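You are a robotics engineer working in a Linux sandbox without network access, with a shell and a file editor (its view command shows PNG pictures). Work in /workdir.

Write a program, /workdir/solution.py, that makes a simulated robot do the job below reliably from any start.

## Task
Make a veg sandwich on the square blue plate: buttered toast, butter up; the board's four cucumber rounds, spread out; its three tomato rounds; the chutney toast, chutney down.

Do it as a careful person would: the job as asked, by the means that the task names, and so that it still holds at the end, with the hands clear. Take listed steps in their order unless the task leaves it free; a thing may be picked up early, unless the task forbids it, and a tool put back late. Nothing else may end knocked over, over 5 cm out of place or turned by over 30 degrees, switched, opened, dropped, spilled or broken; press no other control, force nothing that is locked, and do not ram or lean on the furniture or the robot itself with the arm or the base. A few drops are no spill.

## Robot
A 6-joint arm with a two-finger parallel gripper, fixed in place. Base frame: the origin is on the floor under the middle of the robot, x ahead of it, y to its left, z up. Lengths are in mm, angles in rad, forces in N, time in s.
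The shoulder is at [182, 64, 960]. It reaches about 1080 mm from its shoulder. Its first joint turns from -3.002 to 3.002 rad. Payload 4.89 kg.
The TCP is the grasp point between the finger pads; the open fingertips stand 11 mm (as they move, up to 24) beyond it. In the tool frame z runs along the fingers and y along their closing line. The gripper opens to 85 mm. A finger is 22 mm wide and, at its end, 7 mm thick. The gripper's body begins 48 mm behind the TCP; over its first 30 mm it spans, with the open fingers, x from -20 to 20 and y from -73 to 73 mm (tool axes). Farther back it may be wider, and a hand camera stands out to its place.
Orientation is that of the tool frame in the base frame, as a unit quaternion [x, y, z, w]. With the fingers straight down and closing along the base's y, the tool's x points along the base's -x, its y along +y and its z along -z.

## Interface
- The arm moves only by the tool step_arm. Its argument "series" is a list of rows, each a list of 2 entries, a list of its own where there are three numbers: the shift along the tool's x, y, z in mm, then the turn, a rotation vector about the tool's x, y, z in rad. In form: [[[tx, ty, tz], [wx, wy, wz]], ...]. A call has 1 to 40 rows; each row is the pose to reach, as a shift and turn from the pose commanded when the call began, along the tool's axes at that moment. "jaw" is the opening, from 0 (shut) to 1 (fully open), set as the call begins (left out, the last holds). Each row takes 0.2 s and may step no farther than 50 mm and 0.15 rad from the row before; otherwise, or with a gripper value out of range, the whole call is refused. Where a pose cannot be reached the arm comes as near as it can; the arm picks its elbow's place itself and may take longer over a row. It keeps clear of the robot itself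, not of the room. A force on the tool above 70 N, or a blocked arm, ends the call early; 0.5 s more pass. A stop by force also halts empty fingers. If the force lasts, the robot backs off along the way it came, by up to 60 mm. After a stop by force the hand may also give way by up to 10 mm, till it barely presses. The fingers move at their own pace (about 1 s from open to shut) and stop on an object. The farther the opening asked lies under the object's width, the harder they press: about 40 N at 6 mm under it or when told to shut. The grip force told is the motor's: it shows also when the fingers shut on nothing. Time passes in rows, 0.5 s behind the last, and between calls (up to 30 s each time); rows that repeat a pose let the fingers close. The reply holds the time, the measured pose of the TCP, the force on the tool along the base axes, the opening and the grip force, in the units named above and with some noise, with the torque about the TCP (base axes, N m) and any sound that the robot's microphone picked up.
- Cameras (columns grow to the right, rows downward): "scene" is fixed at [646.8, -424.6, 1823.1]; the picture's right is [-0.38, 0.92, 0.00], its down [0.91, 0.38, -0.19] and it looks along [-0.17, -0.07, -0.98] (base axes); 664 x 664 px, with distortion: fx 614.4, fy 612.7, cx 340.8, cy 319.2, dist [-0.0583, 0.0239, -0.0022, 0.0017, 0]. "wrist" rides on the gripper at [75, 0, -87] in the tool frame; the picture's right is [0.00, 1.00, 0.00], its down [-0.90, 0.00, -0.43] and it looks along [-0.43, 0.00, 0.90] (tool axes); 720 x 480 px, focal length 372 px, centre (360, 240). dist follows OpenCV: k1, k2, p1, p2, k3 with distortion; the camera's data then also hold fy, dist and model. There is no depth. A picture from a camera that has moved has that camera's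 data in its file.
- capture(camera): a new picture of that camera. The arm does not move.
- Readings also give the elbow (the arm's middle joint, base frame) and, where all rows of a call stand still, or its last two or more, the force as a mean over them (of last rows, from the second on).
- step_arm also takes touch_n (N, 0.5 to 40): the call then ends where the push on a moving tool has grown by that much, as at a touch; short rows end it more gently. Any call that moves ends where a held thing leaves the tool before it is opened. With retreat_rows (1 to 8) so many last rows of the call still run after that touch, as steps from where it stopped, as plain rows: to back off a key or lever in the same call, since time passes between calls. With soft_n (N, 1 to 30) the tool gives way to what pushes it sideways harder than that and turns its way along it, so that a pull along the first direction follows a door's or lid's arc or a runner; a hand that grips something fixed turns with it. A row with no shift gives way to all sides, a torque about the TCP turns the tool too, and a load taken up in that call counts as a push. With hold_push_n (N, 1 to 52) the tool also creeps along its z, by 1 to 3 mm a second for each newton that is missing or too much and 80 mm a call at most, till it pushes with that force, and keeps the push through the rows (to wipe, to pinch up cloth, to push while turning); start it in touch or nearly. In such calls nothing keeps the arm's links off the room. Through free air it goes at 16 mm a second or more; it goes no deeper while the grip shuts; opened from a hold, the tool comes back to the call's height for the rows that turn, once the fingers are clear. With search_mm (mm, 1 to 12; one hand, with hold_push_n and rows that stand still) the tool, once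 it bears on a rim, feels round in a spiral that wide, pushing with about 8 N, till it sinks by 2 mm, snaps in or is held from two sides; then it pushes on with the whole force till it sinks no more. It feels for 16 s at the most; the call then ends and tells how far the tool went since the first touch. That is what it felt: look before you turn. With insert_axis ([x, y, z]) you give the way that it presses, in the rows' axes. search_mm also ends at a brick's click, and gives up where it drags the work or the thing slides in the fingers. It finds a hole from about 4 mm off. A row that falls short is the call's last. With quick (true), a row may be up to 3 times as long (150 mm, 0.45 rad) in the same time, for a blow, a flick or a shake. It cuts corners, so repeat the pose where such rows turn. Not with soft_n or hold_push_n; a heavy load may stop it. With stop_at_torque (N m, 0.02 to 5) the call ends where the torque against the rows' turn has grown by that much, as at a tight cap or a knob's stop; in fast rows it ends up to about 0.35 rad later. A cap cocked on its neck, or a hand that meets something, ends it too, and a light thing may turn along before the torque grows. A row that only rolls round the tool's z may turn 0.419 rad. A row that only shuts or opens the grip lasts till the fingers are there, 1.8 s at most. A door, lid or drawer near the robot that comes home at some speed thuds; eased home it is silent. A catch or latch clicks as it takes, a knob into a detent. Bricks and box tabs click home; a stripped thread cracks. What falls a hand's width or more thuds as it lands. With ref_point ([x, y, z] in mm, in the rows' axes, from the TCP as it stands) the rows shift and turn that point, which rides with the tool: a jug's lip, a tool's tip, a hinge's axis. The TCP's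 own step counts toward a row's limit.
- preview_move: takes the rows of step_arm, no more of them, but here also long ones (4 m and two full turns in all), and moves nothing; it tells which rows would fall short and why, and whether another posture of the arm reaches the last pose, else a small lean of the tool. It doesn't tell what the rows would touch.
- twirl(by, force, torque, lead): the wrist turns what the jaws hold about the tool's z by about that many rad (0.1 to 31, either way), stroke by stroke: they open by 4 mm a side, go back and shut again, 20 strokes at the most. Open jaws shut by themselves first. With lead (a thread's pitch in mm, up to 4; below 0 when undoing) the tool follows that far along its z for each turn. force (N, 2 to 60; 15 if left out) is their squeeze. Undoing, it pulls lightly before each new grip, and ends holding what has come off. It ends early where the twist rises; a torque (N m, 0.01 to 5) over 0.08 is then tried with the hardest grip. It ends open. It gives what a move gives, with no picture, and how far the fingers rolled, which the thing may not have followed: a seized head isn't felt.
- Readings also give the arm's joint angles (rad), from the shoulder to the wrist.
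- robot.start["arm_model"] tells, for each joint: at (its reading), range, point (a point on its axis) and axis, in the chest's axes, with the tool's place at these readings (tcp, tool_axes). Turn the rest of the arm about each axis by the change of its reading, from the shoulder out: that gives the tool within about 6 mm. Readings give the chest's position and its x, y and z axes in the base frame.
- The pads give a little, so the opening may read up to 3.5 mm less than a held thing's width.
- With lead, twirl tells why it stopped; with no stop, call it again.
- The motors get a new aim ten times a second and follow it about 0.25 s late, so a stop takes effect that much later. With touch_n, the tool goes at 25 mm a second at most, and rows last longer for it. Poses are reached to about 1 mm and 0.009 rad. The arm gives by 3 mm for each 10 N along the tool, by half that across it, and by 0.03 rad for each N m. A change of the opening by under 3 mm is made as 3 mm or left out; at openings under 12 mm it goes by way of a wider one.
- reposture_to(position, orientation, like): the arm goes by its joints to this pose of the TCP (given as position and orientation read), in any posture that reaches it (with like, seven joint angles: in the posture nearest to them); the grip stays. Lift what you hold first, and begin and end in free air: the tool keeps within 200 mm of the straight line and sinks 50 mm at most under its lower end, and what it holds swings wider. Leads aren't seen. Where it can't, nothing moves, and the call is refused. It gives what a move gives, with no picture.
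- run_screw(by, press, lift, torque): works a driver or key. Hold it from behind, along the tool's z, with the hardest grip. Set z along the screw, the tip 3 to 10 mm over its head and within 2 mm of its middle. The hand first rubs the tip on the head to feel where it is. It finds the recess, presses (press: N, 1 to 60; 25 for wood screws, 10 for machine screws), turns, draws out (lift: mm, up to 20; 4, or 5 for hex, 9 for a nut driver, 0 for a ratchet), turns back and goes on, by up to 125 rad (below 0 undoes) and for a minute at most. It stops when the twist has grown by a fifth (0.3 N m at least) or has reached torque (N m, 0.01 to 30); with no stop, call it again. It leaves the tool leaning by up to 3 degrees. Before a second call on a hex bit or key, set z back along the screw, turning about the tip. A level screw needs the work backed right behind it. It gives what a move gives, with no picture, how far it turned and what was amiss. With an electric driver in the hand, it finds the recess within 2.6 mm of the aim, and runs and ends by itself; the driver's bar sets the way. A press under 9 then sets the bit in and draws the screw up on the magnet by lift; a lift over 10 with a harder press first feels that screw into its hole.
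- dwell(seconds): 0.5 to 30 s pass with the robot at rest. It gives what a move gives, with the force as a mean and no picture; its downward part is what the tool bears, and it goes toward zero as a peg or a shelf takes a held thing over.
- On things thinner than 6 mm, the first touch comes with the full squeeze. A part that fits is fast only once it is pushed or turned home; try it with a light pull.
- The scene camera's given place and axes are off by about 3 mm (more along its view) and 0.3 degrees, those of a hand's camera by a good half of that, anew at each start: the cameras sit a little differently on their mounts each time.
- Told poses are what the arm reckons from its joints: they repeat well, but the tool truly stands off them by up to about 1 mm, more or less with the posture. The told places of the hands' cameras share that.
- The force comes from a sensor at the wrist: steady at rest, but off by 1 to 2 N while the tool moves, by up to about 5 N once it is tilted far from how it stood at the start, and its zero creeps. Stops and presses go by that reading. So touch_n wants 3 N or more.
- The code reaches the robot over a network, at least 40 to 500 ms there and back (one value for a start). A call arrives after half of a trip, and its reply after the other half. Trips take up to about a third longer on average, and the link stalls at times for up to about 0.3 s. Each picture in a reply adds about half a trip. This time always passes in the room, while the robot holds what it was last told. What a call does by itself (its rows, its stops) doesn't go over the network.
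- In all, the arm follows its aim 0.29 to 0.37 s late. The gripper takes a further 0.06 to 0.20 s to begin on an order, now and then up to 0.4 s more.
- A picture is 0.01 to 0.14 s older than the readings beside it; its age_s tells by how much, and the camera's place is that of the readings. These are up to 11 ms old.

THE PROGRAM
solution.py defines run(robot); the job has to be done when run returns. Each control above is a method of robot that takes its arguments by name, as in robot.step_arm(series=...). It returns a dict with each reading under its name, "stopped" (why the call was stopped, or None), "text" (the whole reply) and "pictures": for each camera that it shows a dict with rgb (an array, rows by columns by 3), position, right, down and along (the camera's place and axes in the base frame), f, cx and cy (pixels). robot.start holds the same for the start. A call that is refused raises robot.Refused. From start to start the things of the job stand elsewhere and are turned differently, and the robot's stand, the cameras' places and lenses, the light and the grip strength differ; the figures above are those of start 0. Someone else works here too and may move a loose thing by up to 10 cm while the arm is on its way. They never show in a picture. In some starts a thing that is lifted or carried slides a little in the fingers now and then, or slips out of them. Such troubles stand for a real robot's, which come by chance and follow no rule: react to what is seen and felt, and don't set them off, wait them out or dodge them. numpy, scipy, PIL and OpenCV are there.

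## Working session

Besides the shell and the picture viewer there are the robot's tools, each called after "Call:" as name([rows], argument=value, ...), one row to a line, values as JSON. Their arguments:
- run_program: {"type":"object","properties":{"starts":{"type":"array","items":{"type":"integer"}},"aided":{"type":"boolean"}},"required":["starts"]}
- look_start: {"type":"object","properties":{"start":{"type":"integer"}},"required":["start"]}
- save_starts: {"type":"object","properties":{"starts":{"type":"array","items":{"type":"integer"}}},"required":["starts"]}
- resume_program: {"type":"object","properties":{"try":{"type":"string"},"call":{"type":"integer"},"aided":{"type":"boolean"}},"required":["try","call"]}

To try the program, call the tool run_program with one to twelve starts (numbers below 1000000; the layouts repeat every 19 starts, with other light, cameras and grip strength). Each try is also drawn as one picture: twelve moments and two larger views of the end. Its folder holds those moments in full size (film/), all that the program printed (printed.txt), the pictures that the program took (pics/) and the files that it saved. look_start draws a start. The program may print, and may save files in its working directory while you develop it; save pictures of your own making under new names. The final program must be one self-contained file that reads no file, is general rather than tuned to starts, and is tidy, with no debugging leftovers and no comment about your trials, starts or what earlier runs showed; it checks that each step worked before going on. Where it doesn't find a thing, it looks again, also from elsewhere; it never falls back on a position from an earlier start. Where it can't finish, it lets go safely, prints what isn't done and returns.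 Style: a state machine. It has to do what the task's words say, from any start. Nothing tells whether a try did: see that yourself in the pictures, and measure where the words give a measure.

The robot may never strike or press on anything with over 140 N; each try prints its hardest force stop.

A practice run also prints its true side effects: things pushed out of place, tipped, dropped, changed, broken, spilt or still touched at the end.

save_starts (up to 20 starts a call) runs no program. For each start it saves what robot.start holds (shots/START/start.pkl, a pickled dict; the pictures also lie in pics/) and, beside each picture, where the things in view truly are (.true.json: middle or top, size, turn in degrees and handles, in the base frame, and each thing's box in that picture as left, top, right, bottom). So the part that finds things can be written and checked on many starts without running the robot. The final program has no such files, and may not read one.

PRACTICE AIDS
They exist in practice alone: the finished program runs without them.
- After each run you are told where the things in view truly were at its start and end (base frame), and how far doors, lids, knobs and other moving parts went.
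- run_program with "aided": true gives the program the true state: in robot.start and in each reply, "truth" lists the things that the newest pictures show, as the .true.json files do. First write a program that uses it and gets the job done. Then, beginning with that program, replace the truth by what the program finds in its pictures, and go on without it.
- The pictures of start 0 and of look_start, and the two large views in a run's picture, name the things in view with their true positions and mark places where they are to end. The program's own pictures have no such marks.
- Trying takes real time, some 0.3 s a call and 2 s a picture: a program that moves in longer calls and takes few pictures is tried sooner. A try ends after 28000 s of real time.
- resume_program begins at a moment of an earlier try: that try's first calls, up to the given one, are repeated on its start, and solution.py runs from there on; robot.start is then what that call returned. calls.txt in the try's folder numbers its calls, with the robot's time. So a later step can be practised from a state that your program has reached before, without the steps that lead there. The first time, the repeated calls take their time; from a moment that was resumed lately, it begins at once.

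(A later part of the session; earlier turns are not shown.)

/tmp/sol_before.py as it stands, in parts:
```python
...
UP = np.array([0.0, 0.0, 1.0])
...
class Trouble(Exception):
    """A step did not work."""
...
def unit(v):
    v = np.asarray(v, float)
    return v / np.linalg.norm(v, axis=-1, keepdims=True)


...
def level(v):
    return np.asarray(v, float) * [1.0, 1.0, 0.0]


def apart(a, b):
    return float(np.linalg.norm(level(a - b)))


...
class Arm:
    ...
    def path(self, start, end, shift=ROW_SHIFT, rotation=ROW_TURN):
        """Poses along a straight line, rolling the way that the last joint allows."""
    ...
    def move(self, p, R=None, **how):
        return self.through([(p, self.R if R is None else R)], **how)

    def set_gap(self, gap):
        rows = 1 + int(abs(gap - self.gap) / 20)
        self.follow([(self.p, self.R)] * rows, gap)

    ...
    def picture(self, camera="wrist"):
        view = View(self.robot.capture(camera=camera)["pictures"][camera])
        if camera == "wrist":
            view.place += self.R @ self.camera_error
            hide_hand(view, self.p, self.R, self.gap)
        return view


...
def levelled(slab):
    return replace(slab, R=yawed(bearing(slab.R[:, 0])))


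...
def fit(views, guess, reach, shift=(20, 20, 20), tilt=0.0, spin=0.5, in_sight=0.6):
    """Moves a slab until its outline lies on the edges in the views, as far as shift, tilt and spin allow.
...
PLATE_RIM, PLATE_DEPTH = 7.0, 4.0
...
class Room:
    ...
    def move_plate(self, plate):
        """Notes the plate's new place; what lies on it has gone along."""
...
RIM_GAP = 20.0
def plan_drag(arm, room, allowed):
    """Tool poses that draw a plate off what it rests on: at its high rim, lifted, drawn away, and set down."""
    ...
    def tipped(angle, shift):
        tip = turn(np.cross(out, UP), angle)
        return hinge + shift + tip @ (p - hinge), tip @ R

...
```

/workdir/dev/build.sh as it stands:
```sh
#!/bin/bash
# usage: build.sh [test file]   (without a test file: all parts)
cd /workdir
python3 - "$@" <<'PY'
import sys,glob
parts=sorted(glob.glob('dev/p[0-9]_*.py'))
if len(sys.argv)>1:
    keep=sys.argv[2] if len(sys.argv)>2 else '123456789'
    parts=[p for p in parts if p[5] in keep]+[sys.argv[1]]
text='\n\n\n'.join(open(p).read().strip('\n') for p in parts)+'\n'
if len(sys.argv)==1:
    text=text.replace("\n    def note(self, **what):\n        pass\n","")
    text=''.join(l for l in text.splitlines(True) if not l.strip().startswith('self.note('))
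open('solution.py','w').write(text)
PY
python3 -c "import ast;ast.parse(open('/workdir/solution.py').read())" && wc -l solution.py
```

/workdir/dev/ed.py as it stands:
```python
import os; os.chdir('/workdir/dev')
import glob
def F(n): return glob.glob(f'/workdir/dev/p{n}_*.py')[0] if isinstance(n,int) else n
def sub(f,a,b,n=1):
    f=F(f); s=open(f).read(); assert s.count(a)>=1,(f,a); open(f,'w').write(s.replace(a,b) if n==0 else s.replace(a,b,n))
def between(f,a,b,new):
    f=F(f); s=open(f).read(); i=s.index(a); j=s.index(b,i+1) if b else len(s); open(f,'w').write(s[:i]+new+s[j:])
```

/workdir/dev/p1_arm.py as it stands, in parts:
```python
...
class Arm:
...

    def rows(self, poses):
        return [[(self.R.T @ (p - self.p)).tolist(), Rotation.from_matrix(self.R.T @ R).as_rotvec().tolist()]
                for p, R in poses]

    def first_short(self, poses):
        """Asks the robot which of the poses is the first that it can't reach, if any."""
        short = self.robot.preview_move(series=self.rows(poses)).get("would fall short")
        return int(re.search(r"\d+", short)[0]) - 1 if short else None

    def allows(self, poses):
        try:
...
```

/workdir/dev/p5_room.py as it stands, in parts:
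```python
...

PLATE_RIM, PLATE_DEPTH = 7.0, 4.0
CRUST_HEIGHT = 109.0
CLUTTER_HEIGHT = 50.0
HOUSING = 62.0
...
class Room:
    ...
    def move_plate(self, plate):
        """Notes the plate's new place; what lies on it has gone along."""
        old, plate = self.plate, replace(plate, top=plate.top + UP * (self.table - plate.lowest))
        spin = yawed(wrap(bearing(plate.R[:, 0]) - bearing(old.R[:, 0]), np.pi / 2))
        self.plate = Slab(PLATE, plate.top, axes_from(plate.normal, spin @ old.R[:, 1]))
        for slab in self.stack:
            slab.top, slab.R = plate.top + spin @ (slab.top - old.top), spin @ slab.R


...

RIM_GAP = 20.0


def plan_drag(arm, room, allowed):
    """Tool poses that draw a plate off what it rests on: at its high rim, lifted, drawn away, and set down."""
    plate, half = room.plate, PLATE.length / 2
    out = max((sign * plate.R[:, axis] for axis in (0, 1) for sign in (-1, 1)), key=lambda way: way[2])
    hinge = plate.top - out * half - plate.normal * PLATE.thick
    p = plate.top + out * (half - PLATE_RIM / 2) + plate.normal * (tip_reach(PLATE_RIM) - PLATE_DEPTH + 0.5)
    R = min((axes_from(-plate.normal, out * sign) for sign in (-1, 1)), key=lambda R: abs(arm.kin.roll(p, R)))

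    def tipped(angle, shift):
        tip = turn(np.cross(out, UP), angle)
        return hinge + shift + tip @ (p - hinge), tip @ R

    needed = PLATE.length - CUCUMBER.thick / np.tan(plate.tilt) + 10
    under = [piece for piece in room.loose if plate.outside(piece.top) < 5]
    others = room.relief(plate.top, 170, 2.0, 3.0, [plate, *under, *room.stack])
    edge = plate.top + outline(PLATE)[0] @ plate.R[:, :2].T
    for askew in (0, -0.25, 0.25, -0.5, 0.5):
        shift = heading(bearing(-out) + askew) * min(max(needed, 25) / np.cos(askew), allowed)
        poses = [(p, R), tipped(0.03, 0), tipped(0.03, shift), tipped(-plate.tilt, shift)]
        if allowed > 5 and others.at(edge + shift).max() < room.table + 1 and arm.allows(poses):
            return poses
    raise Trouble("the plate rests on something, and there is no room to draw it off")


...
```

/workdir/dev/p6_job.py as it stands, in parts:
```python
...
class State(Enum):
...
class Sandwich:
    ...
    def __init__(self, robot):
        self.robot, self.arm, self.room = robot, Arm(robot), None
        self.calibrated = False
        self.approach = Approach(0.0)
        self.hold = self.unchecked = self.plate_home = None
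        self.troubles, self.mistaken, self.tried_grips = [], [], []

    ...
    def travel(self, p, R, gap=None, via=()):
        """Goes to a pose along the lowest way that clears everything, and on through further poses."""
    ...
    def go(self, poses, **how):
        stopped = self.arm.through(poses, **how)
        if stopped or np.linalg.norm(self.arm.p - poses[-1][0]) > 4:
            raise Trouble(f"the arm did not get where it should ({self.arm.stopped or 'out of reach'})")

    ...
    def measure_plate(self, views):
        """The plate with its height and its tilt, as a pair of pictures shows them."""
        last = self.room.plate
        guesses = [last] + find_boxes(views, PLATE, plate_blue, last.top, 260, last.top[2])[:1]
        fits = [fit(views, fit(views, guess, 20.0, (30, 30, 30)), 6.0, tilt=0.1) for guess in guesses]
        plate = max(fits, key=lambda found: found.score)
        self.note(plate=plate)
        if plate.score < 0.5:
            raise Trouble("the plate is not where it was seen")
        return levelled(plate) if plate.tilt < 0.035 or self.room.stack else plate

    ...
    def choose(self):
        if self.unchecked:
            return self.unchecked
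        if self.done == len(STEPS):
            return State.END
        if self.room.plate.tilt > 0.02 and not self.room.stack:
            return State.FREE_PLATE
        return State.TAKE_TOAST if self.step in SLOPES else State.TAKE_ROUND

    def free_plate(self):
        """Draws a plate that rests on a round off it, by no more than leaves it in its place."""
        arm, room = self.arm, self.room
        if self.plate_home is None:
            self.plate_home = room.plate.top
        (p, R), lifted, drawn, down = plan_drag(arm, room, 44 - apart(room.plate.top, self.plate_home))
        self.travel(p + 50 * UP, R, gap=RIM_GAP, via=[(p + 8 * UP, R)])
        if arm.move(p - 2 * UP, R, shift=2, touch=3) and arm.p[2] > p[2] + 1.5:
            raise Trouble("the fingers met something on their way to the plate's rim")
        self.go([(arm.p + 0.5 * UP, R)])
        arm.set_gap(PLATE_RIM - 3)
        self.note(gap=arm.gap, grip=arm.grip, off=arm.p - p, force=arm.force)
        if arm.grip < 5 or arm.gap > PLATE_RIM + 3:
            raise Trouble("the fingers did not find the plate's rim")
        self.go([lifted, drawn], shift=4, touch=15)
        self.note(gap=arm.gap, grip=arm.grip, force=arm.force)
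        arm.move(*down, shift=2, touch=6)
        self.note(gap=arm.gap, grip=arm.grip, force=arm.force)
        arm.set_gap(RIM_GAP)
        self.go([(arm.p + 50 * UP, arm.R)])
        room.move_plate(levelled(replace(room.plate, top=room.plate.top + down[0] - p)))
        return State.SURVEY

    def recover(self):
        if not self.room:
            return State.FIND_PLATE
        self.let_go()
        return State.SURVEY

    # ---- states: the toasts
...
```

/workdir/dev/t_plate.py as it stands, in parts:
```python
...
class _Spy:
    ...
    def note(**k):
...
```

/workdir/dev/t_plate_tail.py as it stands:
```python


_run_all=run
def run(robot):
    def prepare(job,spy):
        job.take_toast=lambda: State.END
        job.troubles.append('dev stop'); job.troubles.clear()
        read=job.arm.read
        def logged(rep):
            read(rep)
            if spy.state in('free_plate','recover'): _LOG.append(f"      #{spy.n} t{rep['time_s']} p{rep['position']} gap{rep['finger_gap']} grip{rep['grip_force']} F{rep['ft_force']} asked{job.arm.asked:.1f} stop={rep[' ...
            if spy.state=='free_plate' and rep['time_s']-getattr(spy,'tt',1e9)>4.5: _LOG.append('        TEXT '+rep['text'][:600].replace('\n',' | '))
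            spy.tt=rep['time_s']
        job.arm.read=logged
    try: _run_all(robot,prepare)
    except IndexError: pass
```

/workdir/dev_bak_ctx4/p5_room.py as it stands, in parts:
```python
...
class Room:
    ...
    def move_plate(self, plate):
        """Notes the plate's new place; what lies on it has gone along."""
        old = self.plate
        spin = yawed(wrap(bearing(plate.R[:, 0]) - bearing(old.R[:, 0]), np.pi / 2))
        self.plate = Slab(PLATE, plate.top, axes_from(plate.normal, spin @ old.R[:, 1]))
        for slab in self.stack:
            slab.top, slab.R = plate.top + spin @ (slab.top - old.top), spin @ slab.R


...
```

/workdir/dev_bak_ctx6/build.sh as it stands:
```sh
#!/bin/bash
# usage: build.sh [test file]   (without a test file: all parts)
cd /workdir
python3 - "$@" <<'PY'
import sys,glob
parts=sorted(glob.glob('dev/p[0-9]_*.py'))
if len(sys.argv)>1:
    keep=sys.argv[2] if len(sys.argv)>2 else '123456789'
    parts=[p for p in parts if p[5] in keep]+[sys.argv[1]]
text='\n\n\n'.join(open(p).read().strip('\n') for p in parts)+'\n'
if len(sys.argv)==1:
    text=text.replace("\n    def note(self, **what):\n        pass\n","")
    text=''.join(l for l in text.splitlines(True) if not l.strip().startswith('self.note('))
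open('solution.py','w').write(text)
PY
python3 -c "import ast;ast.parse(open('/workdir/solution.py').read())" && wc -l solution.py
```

```bash
cd /workdir && python - <<'EOF'
import sys; sys.path.insert(0,'dev')
from ed import *
between(1,"    def rows(self, poses):","    def first_short",'''    def rows(self, poses):
        """Poses as shifts and turns from the present one; the turns go on growing past half a circle."""
        rows, last = [], np.zeros(3)
        for p, R in poses:
            short = Rotation.from_matrix(self.R.T @ R).as_rotvec()
            last = short if np.linalg.norm(short - last) < np.pi else short - 2 * np.pi * unit(short + 1e-9)
            rows.append([(self.R.T @ (p - self.p)).tolist(), last.tolist()])
        return rows

''')
sub(5,'''        old, plate = self.plate, replace(plate, top=plate.top + UP * (self.table - plate.lowest))
''','''        old = self.plate
        if plate.tilt < LEVEL_TILT:
            plate = replace(plate, top=plate.top + UP * (self.table - plate.lowest))
''')
sub(5,"PLATE_RIM, PLATE_DEPTH = 7.0, 4.0\n","PLATE_RIM, PLATE_DEPTH = 7.0, 4.0\nLEVEL_TILT = 0.035\n")
sub(5,"RIM_GAP = 20.0\n","RIM_GAP = 20.0\nDRAG_LIMIT = 44.0\n")
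sub(6,"plate.tilt < 0.035 or","plate.tilt < LEVEL_TILT or")
sub(6,"self.room.plate.tilt > 0.02 and","self.room.plate.tilt >= LEVEL_TILT and")
sub(6,"        self.hold = self.unchecked = self.plate_home = None\n","        self.dragged = np.zeros(3)\n        self.hold = self.unchecked = None\n")
between(6,"    def free_plate(self):","    def recover(self):",'''    def free_plate(self):
        """Draws a plate that rests on a round off it, by no more than leaves it in its place."""
        arm, room = self.arm, self.room
        (p, R), *way = plan_drag(arm, room, DRAG_LIMIT - np.linalg.norm(self.dragged))
        self.travel(p + 50 * UP, R, gap=RIM_GAP)
        seen = fit([arm.picture()], room.plate, 6.0, (6, 6, 1), spin=0.03, in_sight=0.3)
        self.note(seen=seen, off=seen.top - room.plate.top)
        if seen.score < 0.4 or apart(seen.top, room.plate.top) > 4.5:
            raise Trouble("the plate is not where it was seen")
        self.go([(p + 8 * UP, R)])
        if arm.move(p - 3 * UP, R, shift=1.5, touch=3) and arm.p[2] > p[2] + 2:
            raise Trouble("the fingers met something on their way to the plate's rim")
        self.go([(arm.p + 0.5 * UP, R)])
        arm.set_gap(PLATE_RIM - 6)
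        self.note(gap=arm.gap, grip=arm.grip, off=arm.p - p, force=arm.force)
        if arm.grip < 2 or abs(arm.gap - PLATE_RIM) > 3:
            raise Trouble("the fingers did not find the plate's rim")
        shift = way[-1][0] - p
        lifted, drawn, down = ((place + arm.p - p, axes) for place, axes in way)
        self.dragged += level(shift)
        self.go([lifted, drawn], shift=4, touch=15)
        arm.move(*down, shift=2, touch=6)
        self.note(gap=arm.gap, grip=arm.grip, force=arm.force)
        arm.set_gap(RIM_GAP)
        self.go([(arm.p + 50 * UP, arm.R)])
        room.move_plate(levelled(replace(room.plate, top=room.plate.top + shift)))
        return State.SURVEY

''')
EOF
grep -n "tilt" dev/p6_job.py | head -20; cat dev/t_main.py dev/t_plate_tail.py > dev/t_plate.py; sed -i "s/^            if spy.state=='free_plate' and rep.*$//" dev/t_plate.py; dev/build.sh dev/t_plate.py
```

```text
52:    return piece.score > 0.45 and apart(piece.top, spot) < 9 and rise < 4.5 and piece.tilt < 0.22
165:        """The plate with its height and its tilt, as a pair of pictures shows them."""
168:        fits = [fit(views, fit(views, guess, 20.0, (30, 30, 30)), 6.0, tilt=0.1) for guess in guesses]
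173:        return levelled(plate) if plate.tilt < LEVEL_TILT or self.room.stack else plate
296:            if apart(piece.top, laid.top) < kind.width - 5 and piece.top[2] < laid.top[2] + 3.5 and piece.tilt < 0.1:
341:        if self.room.plate.tilt >= LEVEL_TILT and not self.room.stack:
439:        *tilting, _, _, _ = self.laying(name, up)
440:        self.travel(*tilting[0], via=tilting[1:])
470:        toast = fit(views, expected, 12.0, (15, 15, 3), tilt=0.05)
473:        if toast.score < 0.5 or toast.tilt > 0.15 or apart(toast.top, expected.top) > 22:
490:        will_do = len(self.troubles) > 3 and room.on_toast(piece, 10) and (kind is TOMATO or piece.tilt < 0.1)
1732 solution.py
```

Call:
run_program(starts=[213,261,251,289,308,280,299,318], aided=true)

```text
start 213: the program ran to its end; ended at 72 s after 58 calls; force stops 0; side effects: none; picture: runs/036_start213/film.png
truly, at the start (base frame, mm): buttered toast middle [230.0, -463.0, 816.0], turned 179.0 degrees; cucumber round middle [886.0, -371.0, 763.0], turned 71.0 degrees; cucumber round middle [705.0, -530.0, 775.0], turned 68.0 degrees; cucumber round middle [517.0, -556.0, 763.0], turned -54.0 degrees; cucumber round middle [440.0, -396.0, 764.0], turned -133.0 degrees; tomato round middle [836.0, -558.0, 776.0], turned -75.0 degrees; tomato round middle [705.0, -368.0, 764.0], turned 127.0 degrees; tomato round middle [547.0, -472.0, 775.0], turned -42.0 degrees; chutney toast middle [229.0, -519.0, 816.0], turned 179.0 degrees; square blue plate middle [409.0, -467.0, 769.0], turned 86.0 degrees; toast rack middle [230.0, -491.0, 784.0], turned 179.0 degrees; steel chutney spoon middle [179.0, -738.0, 766.0], turned 84.0 degrees
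truly, at the end (base frame, mm): buttered toast middle [230.0, -463.0, 816.0], turned 179.0 degrees; cucumber round middle [886.0, -371.0, 763.0], turned 71.0 degrees; cucumber round middle [705.0, -530.0, 775.0], turned 68.0 degrees; cucumber round middle [517.0, -556.0, 763.0], turned -54.0 degrees; cucumber round middle [440.0, -396.0, 763.0], turned -133.0 degrees; tomato round middle [836.0, -558.0, 776.0], turned -75.0 degrees; tomato round middle [705.0, -368.0, 764.0], turned 127.0 degrees; tomato round middle [547.0, -472.0, 775.0], turned -42.0 degrees; chutney toast middle [229.0, -519.0, 816.0], turned 179.0 degrees; square blue plate middle [407.0, -498.0, 764.0], turned 86.0 degrees; pale wooden board middle [695.0, -495.0, 766.0], turned 180.0 degrees; sugar pot middle [945.0, -440.0, 781.0], turned -180.0 degrees; brass bowl middle [923.0, -550.0, 780.0], turned 180.0 degrees; steel bowl of green chutney middle [700.0, -672.0, 782.0], turned 0.0 degrees; brass tumbler middle [1036.0, -440.0, 797.0], turned -180.0 degrees; small steel dip bowl middle [950.0, -662.0, 778.0], turned 0.0 degrees
troubles: []

start 261: the program ran to its end; ended at 69 s after 58 calls; force stops 0; side effects: none; picture: runs/036_start261/film.png
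truly, at the start (base frame, mm): buttered toast middle [282.0, -482.0, 816.0], turned 177.0 degrees; cucumber round middle [694.0, -452.0, 771.0], turned -134.0 degrees; cucumber round middle [846.0, -493.0, 773.0], turned 27.0 degrees; cucumber round middle [559.0, -602.0, 775.0], turned 13.0 degrees; tomato round middle [808.0, -610.0, 776.0], turned 115.0 degrees; tomato round middle [573.0, -485.0, 776.0], turned -110.0 degrees; tomato round middle [658.0, -573.0, 776.0], turned -87.0 degrees; chutney toast middle [280.0, -538.0, 816.0], turned 177.0 degrees; square blue plate middle [454.0, -511.0, 769.0], turned -97.0 degrees; toast rack middle [281.0, -510.0, 784.0], turned 177.0 degrees; steel chutney spoon middle [179.0, -788.0, 766.0], turned 84.0 degrees; bread slice middle [332.0, -788.0, 786.0]; bread slice middle [330.0, -791.0, 773.0]; plate of spare bread middle [330.0, -790.0, 769.0], turned 40.0 degrees
truly, at the end (base frame, mm): buttered toast middle [282.0, -482.0, 816.0], turned 177.0 degrees; cucumber round middle [694.0, -452.0, 771.0], turned -134.0 degrees; cucumber round middle [846.0, -493.0, 773.0], turned 27.0 degrees; cucumber round middle [466.0, -446.0, 763.0], turned -33.0 degrees; cucumber round middle [559.0, -602.0, 775.0], turned 13.0 degrees; tomato round middle [808.0, -610.0, 776.0], turned 115.0 degrees; tomato round middle [573.0, -485.0, 776.0], turned -110.0 degrees; tomato round middle [658.0, -573.0, 776.0], turned -87.0 degrees; chutney toast middle [280.0, -538.0, 816.0], turned 177.0 degrees; square blue plate middle [449.0, -561.0, 764.0], turned -97.0 degrees; pale wooden board middle [695.0, -545.0, 766.0], turned -180.0 degrees; sugar pot middle [945.0, -490.0, 781.0], turned -180.0 degrees; brass bowl middle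 [923.0, -600.0, 780.0], turned 180.0 degrees; brass tumbler middle [1036.0, -490.0, 797.0], turned 180.0 degrees; steel bowl of green chutney middle [700.0, -722.0, 782.0], turned 0.0 degrees; small steel dip bowl middle [950.0, -712.0, 778.0], turned 0.0 degrees
troubles: []

start 251: the program ran to its end; ended at 66 s after 58 calls; force stops 0; side effects: none; picture: runs/036_start251/film.png
truly, at the start (base frame, mm): buttered toast middle [230.0, -463.0, 816.0], turned 179.0 degrees; cucumber round middle [886.0, -371.0, 763.0], turned 71.0 degrees; cucumber round middle [705.0, -530.0, 775.0], turned 68.0 degrees; cucumber round middle [517.0, -556.0, 763.0], turned -54.0 degrees; cucumber round middle [440.0, -396.0, 764.0], turned -133.0 degrees; tomato round middle [836.0, -558.0, 776.0], turned -75.0 degrees; tomato round middle [705.0, -368.0, 764.0], turned 127.0 degrees; tomato round middle [547.0, -472.0, 775.0], turned -42.0 degrees; chutney toast middle [229.0, -519.0, 816.0], turned 179.0 degrees; square blue plate middle [409.0, -467.0, 769.0], turned 86.0 degrees
truly, at the end (base frame, mm): buttered toast middle [230.0, -463.0, 816.0], turned 179.0 degrees; cucumber round middle [886.0, -371.0, 763.0], turned 71.0 degrees; cucumber round middle [705.0, -530.0, 775.0], turned 68.0 degrees; cucumber round middle [517.0, -556.0, 763.0], turned -54.0 degrees; cucumber round middle [440.0, -394.0, 763.0], turned -133.0 degrees; tomato round middle [836.0, -558.0, 776.0], turned -75.0 degrees; tomato round middle [705.0, -368.0, 764.0], turned 127.0 degrees; tomato round middle [547.0, -472.0, 775.0], turned -42.0 degrees; chutney toast middle [229.0, -519.0, 816.0], turned 179.0 degrees; square blue plate middle [406.0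, -503.0, 764.0], turned 86.0 degrees; pale wooden board middle [695.0, -495.0, 766.0], turned 180.0 degrees; sugar pot middle [945.0, -440.0, 781.0], turned -180.0 degrees; brass bowl middle [923.0, -550.0, 780.0], turned 180.0 degrees; brass tumbler middle [1036.0, -440.0, 797.0], turned -180.0 degrees; steel bowl of green chutney middle [700.0, -672.0, 782.0], turned 0.0 degrees; small steel dip bowl middle [950.0, -662.0, 778.0], turned 0.0 degrees
troubles: []

start 289: the program ran to its end; ended at 86 s after 58 calls; force stops 0; side effects: none; picture: runs/036_start289/film.png
truly, at the start (base frame, mm): buttered toast middle [230.0, -463.0, 816.0], turned 179.0 degrees; cucumber round middle [886.0, -371.0, 763.0], turned 71.0 degrees; cucumber round middle [705.0, -530.0, 775.0], turned 68.0 degrees; cucumber round middle [517.0, -556.0, 763.0], turned -54.0 degrees; cucumber round middle [440.0, -396.0, 764.0], turned -133.0 degrees; tomato round middle [836.0, -558.0, 776.0], turned -75.0 degrees; tomato round middle [705.0, -368.0, 764.0], turned 127.0 degrees; tomato round middle [547.0, -472.0, 775.0], turned -42.0 degrees; chutney toast middle [229.0, -519.0, 816.0], turned 179.0 degrees; square blue plate middle [409.0, -467.0, 769.0], turned 86.0 degrees; pale wooden board middle [695.0, -495.0, 766.0], turned 180.0 degrees
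truly, at the end (base frame, mm): buttered toast middle [230.0, -463.0, 816.0], turned 179.0 degrees; cucumber round middle [886.0, -371.0, 763.0], turned 71.0 degrees; cucumber round middle [705.0, -530.0, 775.0], turned 68.0 degrees; cucumber round middle [517.0, -556.0, 763.0], turned -54.0 degrees; cucumber round middle [440.0, -395.0, 763.0], turned -133.0 degrees; tomato round middle [836.0, -558.0, 776.0], turned -75.0 degrees; tomato round middle [705.0, -368.0, 764.0], turned 127.0 degrees; tomato round middle [547.0, -472.0, 775.0], turned -42.0 degrees; chutney toast middle [229.0, -519.0, 816.0], turned 179.0 degrees; square blue plate middle [406.0, -494.0, 764.0], turned 86.0 degrees; pale wooden board middle [695.0, -495.0, 766.0], turned 180.0 degrees; sugar pot middle [945.0, -440.0, 781.0], turned -180.0 degrees; brass bowl middle [923.0, -550.0, 780.0], turned 180.0 degrees; brass tumbler middle [1036.0, -440.0, 797.0], turned -180.0 degrees; steel bowl of green chutney middle [700.0, -672.0, 782.0], turned 0.0 degrees; small steel dip bowl middle [950.0, -662.0, 778.0], turned 0.0 degrees
troubles: []

start 308: the program ran to its end; ended at 74 s after 65 calls; force stops 0; side effects: none; picture: runs/036_start308/film.png
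truly, at the start (base frame, mm): buttered toast middle [230.0, -463.0, 816.0], turned 179.0 degrees; cucumber round middle [886.0, -371.0, 763.0], turned 71.0 degrees; cucumber round middle [705.0, -530.0, 775.0], turned 68.0 degrees; cucumber round middle [517.0, -556.0, 763.0], turned -54.0 degrees; cucumber round middle [440.0, -396.0, 764.0], turned -133.0 degrees; tomato round middle [836.0, -558.0, 776.0], turned -75.0 degrees; tomato round middle [705.0, -368.0, 764.0], turned 127.0 degrees; tomato round middle [547.0, -472.0, 775.0], turned -42.0 degrees; chutney toast middle [229.0, -519.0, 816.0], turned 179.0 degrees; square blue plate middle [409.0, -467.0, 769.0], turned 86.0 degrees
truly, at the end (base frame, mm): buttered toast middle [230.0, -463.0, 816.0], turned 179.0 degrees; cucumber round middle [886.0, -371.0, 763.0], turned 71.0 degrees; cucumber round middle [705.0, -530.0, 775.0], turned 68.0 degrees; cucumber round middle [517.0, -556.0, 763.0], turned -54.0 degrees; cucumber round middle [444.0, -392.0, 763.0], turned -135.0 degrees; tomato round middle [836.0, -558.0, 776.0], turned -75.0 degrees; tomato round middle [705.0, -368.0, 764.0], turned 127.0 degrees; tomato round middle [547.0, -472.0, 775.0], turned -42.0 degrees; chutney toast middle [229.0, -519.0, 816.0], turned 179.0 degrees; square blue plate middle [407.0, -491.0, 764.0], turned 86.0 degrees; pale wooden board middle [695.0, -495.0, 766.0], turned 180.0 degrees; sugar pot middle [945.0, -440.0, 781.0], turned -180.0 degrees; brass bowl middle [923.0, -550.0, 780.0], turned 180.0 degrees; brass tumbler middle [1036.0, -440.0, 797.0], turned -180.0 degrees; steel bowl of green chutney middle [700.0, -672.0, 782.0], turned 0.0 degrees; small steel dip bowl middle [950.0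, -662.0, 778.0], turned 0.0 degrees
troubles: []

start 280: the program ran to its end; ended at 67 s after 58 calls; force stops 0; side effects: none; picture: runs/036_start280/film.png
truly, at the start (base frame, mm): buttered toast middle [282.0, -482.0, 816.0], turned 177.0 degrees; cucumber round middle [694.0, -452.0, 771.0], turned -134.0 degrees; cucumber round middle [846.0, -493.0, 773.0], turned 27.0 degrees; cucumber round middle [465.0, -453.0, 764.0], turned -34.0 degrees; cucumber round middle [559.0, -602.0, 775.0], turned 13.0 degrees; tomato round middle [808.0, -610.0, 776.0], turned 115.0 degrees; tomato round middle [573.0, -485.0, 776.0], turned -110.0 degrees; tomato round middle [658.0, -573.0, 776.0], turned -87.0 degrees; chutney toast middle [280.0, -538.0, 816.0], turned 177.0 degrees; square blue plate middle [454.0, -511.0, 769.0], turned -97.0 degrees; toast rack middle [281.0, -510.0, 784.0], turned 177.0 degrees
truly, at the end (base frame, mm): buttered toast middle [282.0, -482.0, 816.0], turned 177.0 degrees; cucumber round middle [694.0, -452.0, 771.0], turned -134.0 degrees; cucumber round middle [846.0, -493.0, 773.0], turned 27.0 degrees; cucumber round middle [466.0, -446.0, 763.0], turned -34.0 degrees; cucumber round middle [559.0, -602.0, 775.0], turned 13.0 degrees; tomato round middle [808.0, -610.0, 776.0], turned 115.0 degrees; tomato round middle [573.0, -485.0, 776.0], turned -110.0 degrees; tomato round middle [658.0, -573.0, 776.0], turned -87.0 degrees; chutney toast middle [280.0, -538.0, 816.0], turned 177.0 degrees; square blue plate middle [449.0, -554.0, 764.0], turned -97.0 degrees; sugar pot middle [945.0, -490.0, 781.0], turned -180.0 degrees; pale wooden board middle [695.0, -545.0, 766.0], turned -180.0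 degrees; brass bowl middle [923.0, -600.0, 780.0], turned 180.0 degrees; brass tumbler middle [1036.0, -490.0, 797.0], turned -180.0 degrees; steel bowl of green chutney middle [700.0, -722.0, 782.0], turned 0.0 degrees; small steel dip bowl middle [950.0, -712.0, 778.0], turned 0.0 degrees
troubles: []

start 299: the program ran to its end; ended at 72 s after 58 calls; force stops 0; side effects: none; picture: runs/036_start299/film.png
truly, at the start (base frame, mm): buttered toast middle [282.0, -482.0, 816.0], turned 177.0 degrees; cucumber round middle [694.0, -452.0, 771.0], turned -134.0 degrees; cucumber round middle [846.0, -493.0, 773.0], turned 27.0 degrees; cucumber round middle [465.0, -453.0, 764.0], turned -34.0 degrees; cucumber round middle [559.0, -602.0, 775.0], turned 13.0 degrees; tomato round middle [808.0, -610.0, 776.0], turned 115.0 degrees; tomato round middle [573.0, -485.0, 776.0], turned -110.0 degrees; tomato round middle [658.0, -573.0, 776.0], turned -87.0 degrees; chutney toast middle [280.0, -538.0, 816.0], turned 177.0 degrees; square blue plate middle [454.0, -511.0, 769.0], turned -97.0 degrees; toast rack middle [281.0, -510.0, 784.0], turned 177.0 degrees
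truly, at the end (base frame, mm): buttered toast middle [282.0, -482.0, 816.0], turned 177.0 degrees; cucumber round middle [694.0, -452.0, 771.0], turned -134.0 degrees; cucumber round middle [846.0, -493.0, 773.0], turned 27.0 degrees; cucumber round middle [466.0, -446.0, 763.0], turned -34.0 degrees; cucumber round middle [559.0, -602.0, 775.0], turned 13.0 degrees; tomato round middle [808.0, -610.0, 776.0], turned 115.0 degrees; tomato round middle [573.0, -485.0, 776.0], turned -110.0 degrees; tomato round middle [658.0, -573.0, 776.0], turned -87.0 degrees; chutney toast middle [280.0, -538.0, 816.0], turned 177.0 degrees; square blue plate middle [449.0, -558.0, 764.0], turned -97.0 degrees; pale wooden board middle [695.0, -545.0, 766.0], turned -180.0 degrees; sugar pot middle [945.0, -490.0, 781.0], turned -180.0 degrees; brass bowl middle [923.0, -600.0, 780.0], turned 180.0 degrees; brass tumbler middle [1036.0, -490.0, 797.0], turned 180.0 degrees; steel bowl of green chutney middle [700.0, -722.0, 782.0], turned 0.0 degrees; small steel dip bowl middle [950.0, -712.0, 778.0], turned 0.0 degrees
troubles: []

start 318: the program ran to its end; ended at 71 s after 58 calls; force stops 0; side effects: none; picture: runs/036_start318/film.png
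truly, at the start (base frame, mm): buttered toast middle [282.0, -482.0, 816.0], turned 177.0 degrees; cucumber round middle [694.0, -452.0, 771.0], turned -134.0 degrees; cucumber round middle [846.0, -493.0, 773.0], turned 27.0 degrees; cucumber round middle [465.0, -453.0, 764.0], turned -34.0 degrees; cucumber round middle [559.0, -602.0, 775.0], turned 13.0 degrees; tomato round middle [808.0, -610.0, 776.0], turned 115.0 degrees; tomato round middle [573.0, -485.0, 776.0], turned -110.0 degrees; tomato round middle [658.0, -573.0, 776.0], turned -87.0 degrees; chutney toast middle [280.0, -538.0, 816.0], turned 177.0 degrees; square blue plate middle [454.0, -511.0, 769.0], turned -97.0 degrees; toast rack middle [281.0, -510.0, 784.0], turned 177.0 degrees
truly, at the end (base frame, mm): buttered toast middle [282.0, -482.0, 816.0], turned 177.0 degrees; cucumber round middle [694.0, -452.0, 771.0], turned -134.0 degrees; cucumber round middle [846.0, -493.0, 773.0], turned 27.0 degrees; cucumber round middle [466.0, -444.0, 763.0], turned -33.0 degrees; cucumber round middle [559.0, -602.0, 775.0], turned 13.0 degrees; tomato round middle [808.0, -610.0, 776.0], turned 115.0 degrees; tomato round middle [573.0, -485.0, 776.0], turned -110.0 degrees; tomato round middle [658.0, -573.0, 776.0], turned -87.0 degrees; chutney toast middle [280.0, -538.0, 816.0], turned 177.0 degrees; square blue plate middle [450.0, -553.0, 764.0], turned -97.0 degrees; pale wooden board middle [695.0, -545.0, 766.0], turned -180.0 degrees; sugar pot middle [945.0, -490.0, 781.0], turned -180.0 degrees; brass bowl middle [923.0, -600.0, 780.0], turned 180.0 degrees; brass tumbler middle [1036.0, -490.0, 797.0], turned -180.0 degrees; steel bowl of green chutney middle [700.0,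 -722.0, 782.0], turned 0.0 degrees; small steel dip bowl middle [950.0, -712.0, 778.0], turned 0.0 degrees
troubles: []
```

```bash
cd /workdir && for s in 261 299 318 213; do echo "=== $s"; sed -n '/free_plate/,$p' runs/036_start$s/log.txt | grep -v "toasts=\|board=\|loose=\|GRIP\| stopped: " | cut -c1-150; done; grep -h "seen=" runs/036_*/log.txt | cut -c1-120
```

```text
=== 261
#35 free_plate (pic 12)
      #37 t41.6 p[463.3, -441.0, 848.4] gap19.5 grip0.1 F[0.4, 0.1, -0.1] asked20.0 stop=None
    seen=plate[454.0, -512.1, 769.0] t4 y83 s1.00 off=[-0.12, -0.28, 0.05]  <err [-1.0, -0.1, 0.0] t4 y-97>
      #39 t42.9 p[462.0, -442.8, 807.3] gap19.5 grip0.1 F[0.4, 0.0, 0.0] asked20.0 stop=None
      #40 t45.3 p[462.1, -443.1, 797.9] gap20.0 grip0.0 F[0.4, -0.3, 1.3] asked20.0 stop=stopped in row 8: the force on the tool changed by as much as
      #41 t46.3 p[462.3, -443.2, 798.2] gap20.0 grip0.1 F[0.2, -0.2, 0.5] asked20.0 stop=None
      #42 t47.6 p[462.2, -443.3, 798.4] gap6.8 grip29.8 F[-0.1, -0.4, 0.8] asked1.0 stop=None
    gap=6.80 grip=29.80 off=[0.05, -0.82, -0.21] force=[-0.1, -0.4, 0.8]
      #43 t51.0 p[457.0, -487.7, 803.2] gap6.8 grip29.8 F[0.2, 0.2, -1.3] asked1.0 stop=None
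      #44 t53.4 p[458.1, -484.6, 789.7] gap6.8 grip29.7 F[0.3, 0.1, 2.8] asked1.0 stop=None
    gap=6.80 grip=29.70 force=[0.3, 0.1, 2.8]
      #45 t54.7 p[457.1, -484.0, 789.3] gap20.3 grip0.4 F[-0.3, -0.4, 1.5] asked20.0 stop=None
      #46 t55.9 p[456.9, -484.9, 838.5] gap20.3 grip0.1 F[0.1, 0.2, -0.2] asked20.0 stop=None
#46 survey (pic 13)
      ~ moved cucumber round [1.0, 7.0, -1.0]
      ~ moved square blue plate [-5.0, -50.0, -5.0]
    plate=plate[448.5, -561.7, 764.2] t0 y83 s1.00  <err [-0.5, -0.7, 0.2] t0 y-97>
    table=759.68 plate=plate[448.5, -561.7, 764.2] t0 y83 s0.00  <err [-0.5, -0.7, 0.2] t0 y-97>
=== 299
#35 free_plate (pic 12)
      #37 t42.5 p[462.7, -442.8, 848.4] gap20.1 grip0.1 F[0.1, -0.6, 0.9] asked20.0 stop=None
    seen=plate[454.2, -511.8, 768.9] t4 y83 s0.97 off=[-0.37, -0.4, 0.15]  <err [-0.8, 0.2, -0.1] t4 y-97>
      #39 t44.0 p[462.8, -442.0, 807.3] gap20.1 grip0.0 F[0.3, -0.8, 1.0] asked20.0 stop=None
      #40 t46.4 p[463.1, -442.5, 797.1] gap20.1 grip0.3 F[0.0, -0.8, 3.0] asked20.0 stop=None
      #41 t47.5 p[463.1, -442.8, 797.3] gap20.1 grip0.1 F[0.6, -0.3, 3.8] asked20.0 stop=None
      #42 t48.9 p[463.1, -442.6, 797.3] gap6.9 grip24.4 F[0.4, -1.0, 3.6] asked1.0 stop=None
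    gap=6.90 grip=24.40 off=[0.43, -0.47, -1.37] force=[0.4, -1.0, 3.6]
      #43 t52.3 p[458.1, -487.3, 800.0] gap6.9 grip25.1 F[0.6, 0.8, 0.6] asked1.0 stop=None
      #44 t54.7 p[458.4, -484.2, 788.9] gap6.9 grip24.7 F[0.0, -0.4, 1.9] asked1.0 stop=None
    gap=6.90 grip=24.70 force=[0.0, -0.4, 1.9]
      #45 t56.2 p[458.5, -484.3, 788.7] gap20.5 grip0.1 F[0.5, -1.1, 3.0] asked20.0 stop=None
      #46 t57.4 p[458.3, -483.8, 838.2] gap20.5 grip0.1 F[-0.1, -0.3, -0.3] asked20.0 stop=None
#46 survey (pic 13)
      ~ moved cucumber round [1.0, 7.0, -1.0]
      ~ moved square blue plate [-5.0, -47.0, -5.0]
    plate=plate[449.5, -558.7, 764.4] t0 y83 s1.00  <err [0.5, -0.7, 0.4] t0 y-97>
    table=759.42 plate=plate[449.5, -558.7, 763.9] t0 y83 s0.00  <err [0.5, -0.7, -0.1] t0 y-97>
=== 318
#35 free_plate (pic 12)
      #37 t42.2 p[463.0, -440.8, 848.6] gap20.0 grip0.2 F[0.2, -0.3, 0.0] asked20.0 stop=None
    seen=plate[454.8, -511.4, 769.3] t3 y83 s0.99 off=[0.17, -0.58, -0.2]  <err [0.8, -0.4, 0.3] t4 y-97>
      #39 t43.8 p[462.2, -441.7, 807.2] gap20.0 grip0.0 F[-0.1, -0.7, -0.2] asked20.0 stop=None
      #40 t46.4 p[462.7, -442.0, 798.2] gap20.0 grip0.0 F[-0.1, -0.2, 0.8] asked20.0 stop=stopped in row 8: the force on the tool changed by as much a
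      #41 t47.4 p[462.8, -441.8, 798.2] gap20.0 grip0.1 F[-0.4, -0.1, 0.3] asked20.0 stop=None
      #42 t48.8 p[462.7, -441.7, 798.4] gap6.8 grip34.0 F[-0.2, -0.4, 0.2] asked1.0 stop=None
    gap=6.80 grip=34.00 off=[0.18, -0.28, -0.66] force=[-0.2, -0.4, 0.2]
      #43 t52.2 p[457.5, -485.6, 802.7] gap6.8 grip34.1 F[-0.3, 0.1, -0.2] asked1.0 stop=None
      #44 t54.4 p[458.5, -481.8, 789.7] gap6.8 grip33.8 F[0.1, -0.5, -0.8] asked1.0 stop=None
    gap=6.80 grip=33.80 force=[0.1, -0.5, -0.8]
      #45 t55.8 p[458.5, -481.8, 789.6] gap20.4 grip0.1 F[-0.2, -0.3, -0.2] asked20.0 stop=None
      #46 t57.0 p[458.1, -481.8, 840.0] gap20.4 grip0.0 F[-0.1, 0.0, -0.4] asked20.0 stop=None
#46 survey (pic 13)
      ~ moved cucumber round [1.0, 9.0, -1.0]
      ~ moved square blue plate [-4.0, -42.0, -5.0]
    plate=plate[450.0, -552.4, 765.4] t0 y84 s1.00  <err [0.0, 0.6, 1.4] t0 y-97>
    table=760.35 plate=plate[450.1, -552.4, 764.9] t0 y84 s0.00  <err [0.1, 0.6, 0.9] t0 y-97>
=== 213
#35 free_plate (pic 12)
      #37 t44.0 p[414.0, -396.7, 847.6] gap20.4 grip0.1 F[-0.2, -0.1, 0.2] asked20.0 stop=None
    seen=plate[408.5, -466.9, 769.0] t3 y86 s1.00 off=[-0.66, -0.03, 0.11]  <err [-0.5, 0.1, 0.0] t3 y86>
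      #39 t45.6 p[414.3, -396.9, 806.1] gap20.4 grip0.1 F[0.1, 0.2, 0.2] asked20.0 stop=None
      #40 t48.2 p[413.2, -397.2, 797.1] gap20.4 grip0.1 F[0.4, 0.0, 1.4] asked20.0 stop=stopped in row 8: the force on the tool changed by as much as 
      #41 t49.3 p[413.2, -397.2, 797.3] gap20.4 grip0.0 F[-0.2, 0.1, 0.4] asked20.0 stop=None
      #42 t51.1 p[413.2, -397.3, 797.6] gap6.9 grip21.0 F[-0.2, 0.0, 0.9] asked1.0 stop=None
    gap=6.90 grip=21.00 off=[-0.46, -0.29, -0.46] force=[-0.2, 0.0, 0.9]
      #43 t54.0 p[410.8, -429.0, 801.4] gap6.9 grip20.5 F[-0.5, 0.2, -1.0] asked1.0 stop=None
      #44 t56.0 p[411.7, -426.7, 790.1] gap6.9 grip21.0 F[0.3, 0.1, -0.2] asked1.0 stop=None
    gap=6.90 grip=21.00 force=[0.3, 0.1, -0.2]
      #45 t57.2 p[411.6, -426.6, 790.1] gap19.6 grip0.0 F[-0.1, 0.1, -0.3] asked20.0 stop=None
      #46 t58.5 p[411.6, -426.6, 839.5] gap19.6 grip0.2 F[-0.1, 0.2, -0.5] asked20.0 stop=None
#46 survey (pic 13)
      ~ moved square blue plate [-2.0, -31.0, -5.0]
    plate=plate[407.5, -498.1, 764.3] t0 y86 s1.00  <err [0.5, -0.1, 0.3] t0 y86>
    table=760.03 plate=plate[407.5, -498.1, 764.5] t0 y86 s0.00  <err [0.5, -0.1, 0.5] t0 y86>
    seen=plate[408.5, -466.9, 769.0] t3 y86 s1.00 off=[-0.66, -0.03, 0.11]  <err [-0.5, 0.1, 0.0] t3 y86>
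    seen=plate[408.4, -467.2, 769.0] t3 y86 s0.99 off=[-0.51, -0.09, -0.27]  <err [-0.6, -0.2, 0.0] t3 y86>
    seen=plate[454.0, -512.1, 769.0] t4 y83 s1.00 off=[-0.12, -0.28, 0.05]  <err [-1.0, -0.1, 0.0] t4 y-97>
    seen=plate[453.5, -511.3, 769.2] t4 y83 s0.99 off=[-0.25, -0.15, 0.13]  <err [-0.5, -0.3, 0.2] t4 y-97>
    seen=plate[408.0, -467.1, 768.2] t3 y86 s1.00 off=[-0.45, -0.7, -0.38]  <err [-1.0, -0.1, -0.8] t3 y86>
    seen=plate[454.2, -511.8, 768.9] t4 y83 s0.97 off=[-0.37, -0.4, 0.15]  <err [-0.8, 0.2, -0.1] t4 y-97>
    seen=plate[408.7, -466.7, 768.0] t3 y86 s0.99 off=[0.41, -0.27, -0.42]  <err [-0.3, 0.3, -1.0] t3 y86>
    seen=plate[454.8, -511.4, 769.3] t3 y83 s0.99 off=[0.17, -0.58, -0.2]  <err [0.8, -0.4, 0.3] t4 y-97>
```

```bash
cd /workdir && python - <<'EOF'
import sys; sys.path.insert(0,'dev')
from ed import *
sub(5,"RIM_GAP = 20.0\nDRAG_LIMIT = 44.0\n","RIM_GAP, RIM_RELEASE = 20.0, 13.0\nDRAG_LIMIT = 43.0\n")
sub(5,"tipped(-plate.tilt, shift)]","tipped(0.01 - plate.tilt, shift)]")
sub(5,"at its high rim, lifted, drawn away, and set down.","at its high rim, lifted, drawn away, and let down.")
sub(6,"""        arm.set_gap(RIM_GAP)
        self.go([(arm.p + 50 * UP, arm.R)])""","""        arm.set_gap(RIM_RELEASE)
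        self.go([(arm.p + 50 * UP, arm.R)])""")
EOF
cat dev/t_main.py dev/t_plate_tail.py > dev/t_plate.py; sed -i "s/^            if spy.state=='free_plate' and rep.*$//" dev/t_plate.py; dev/build.sh dev/t_plate.py
```

```text
1732 solution.py
```

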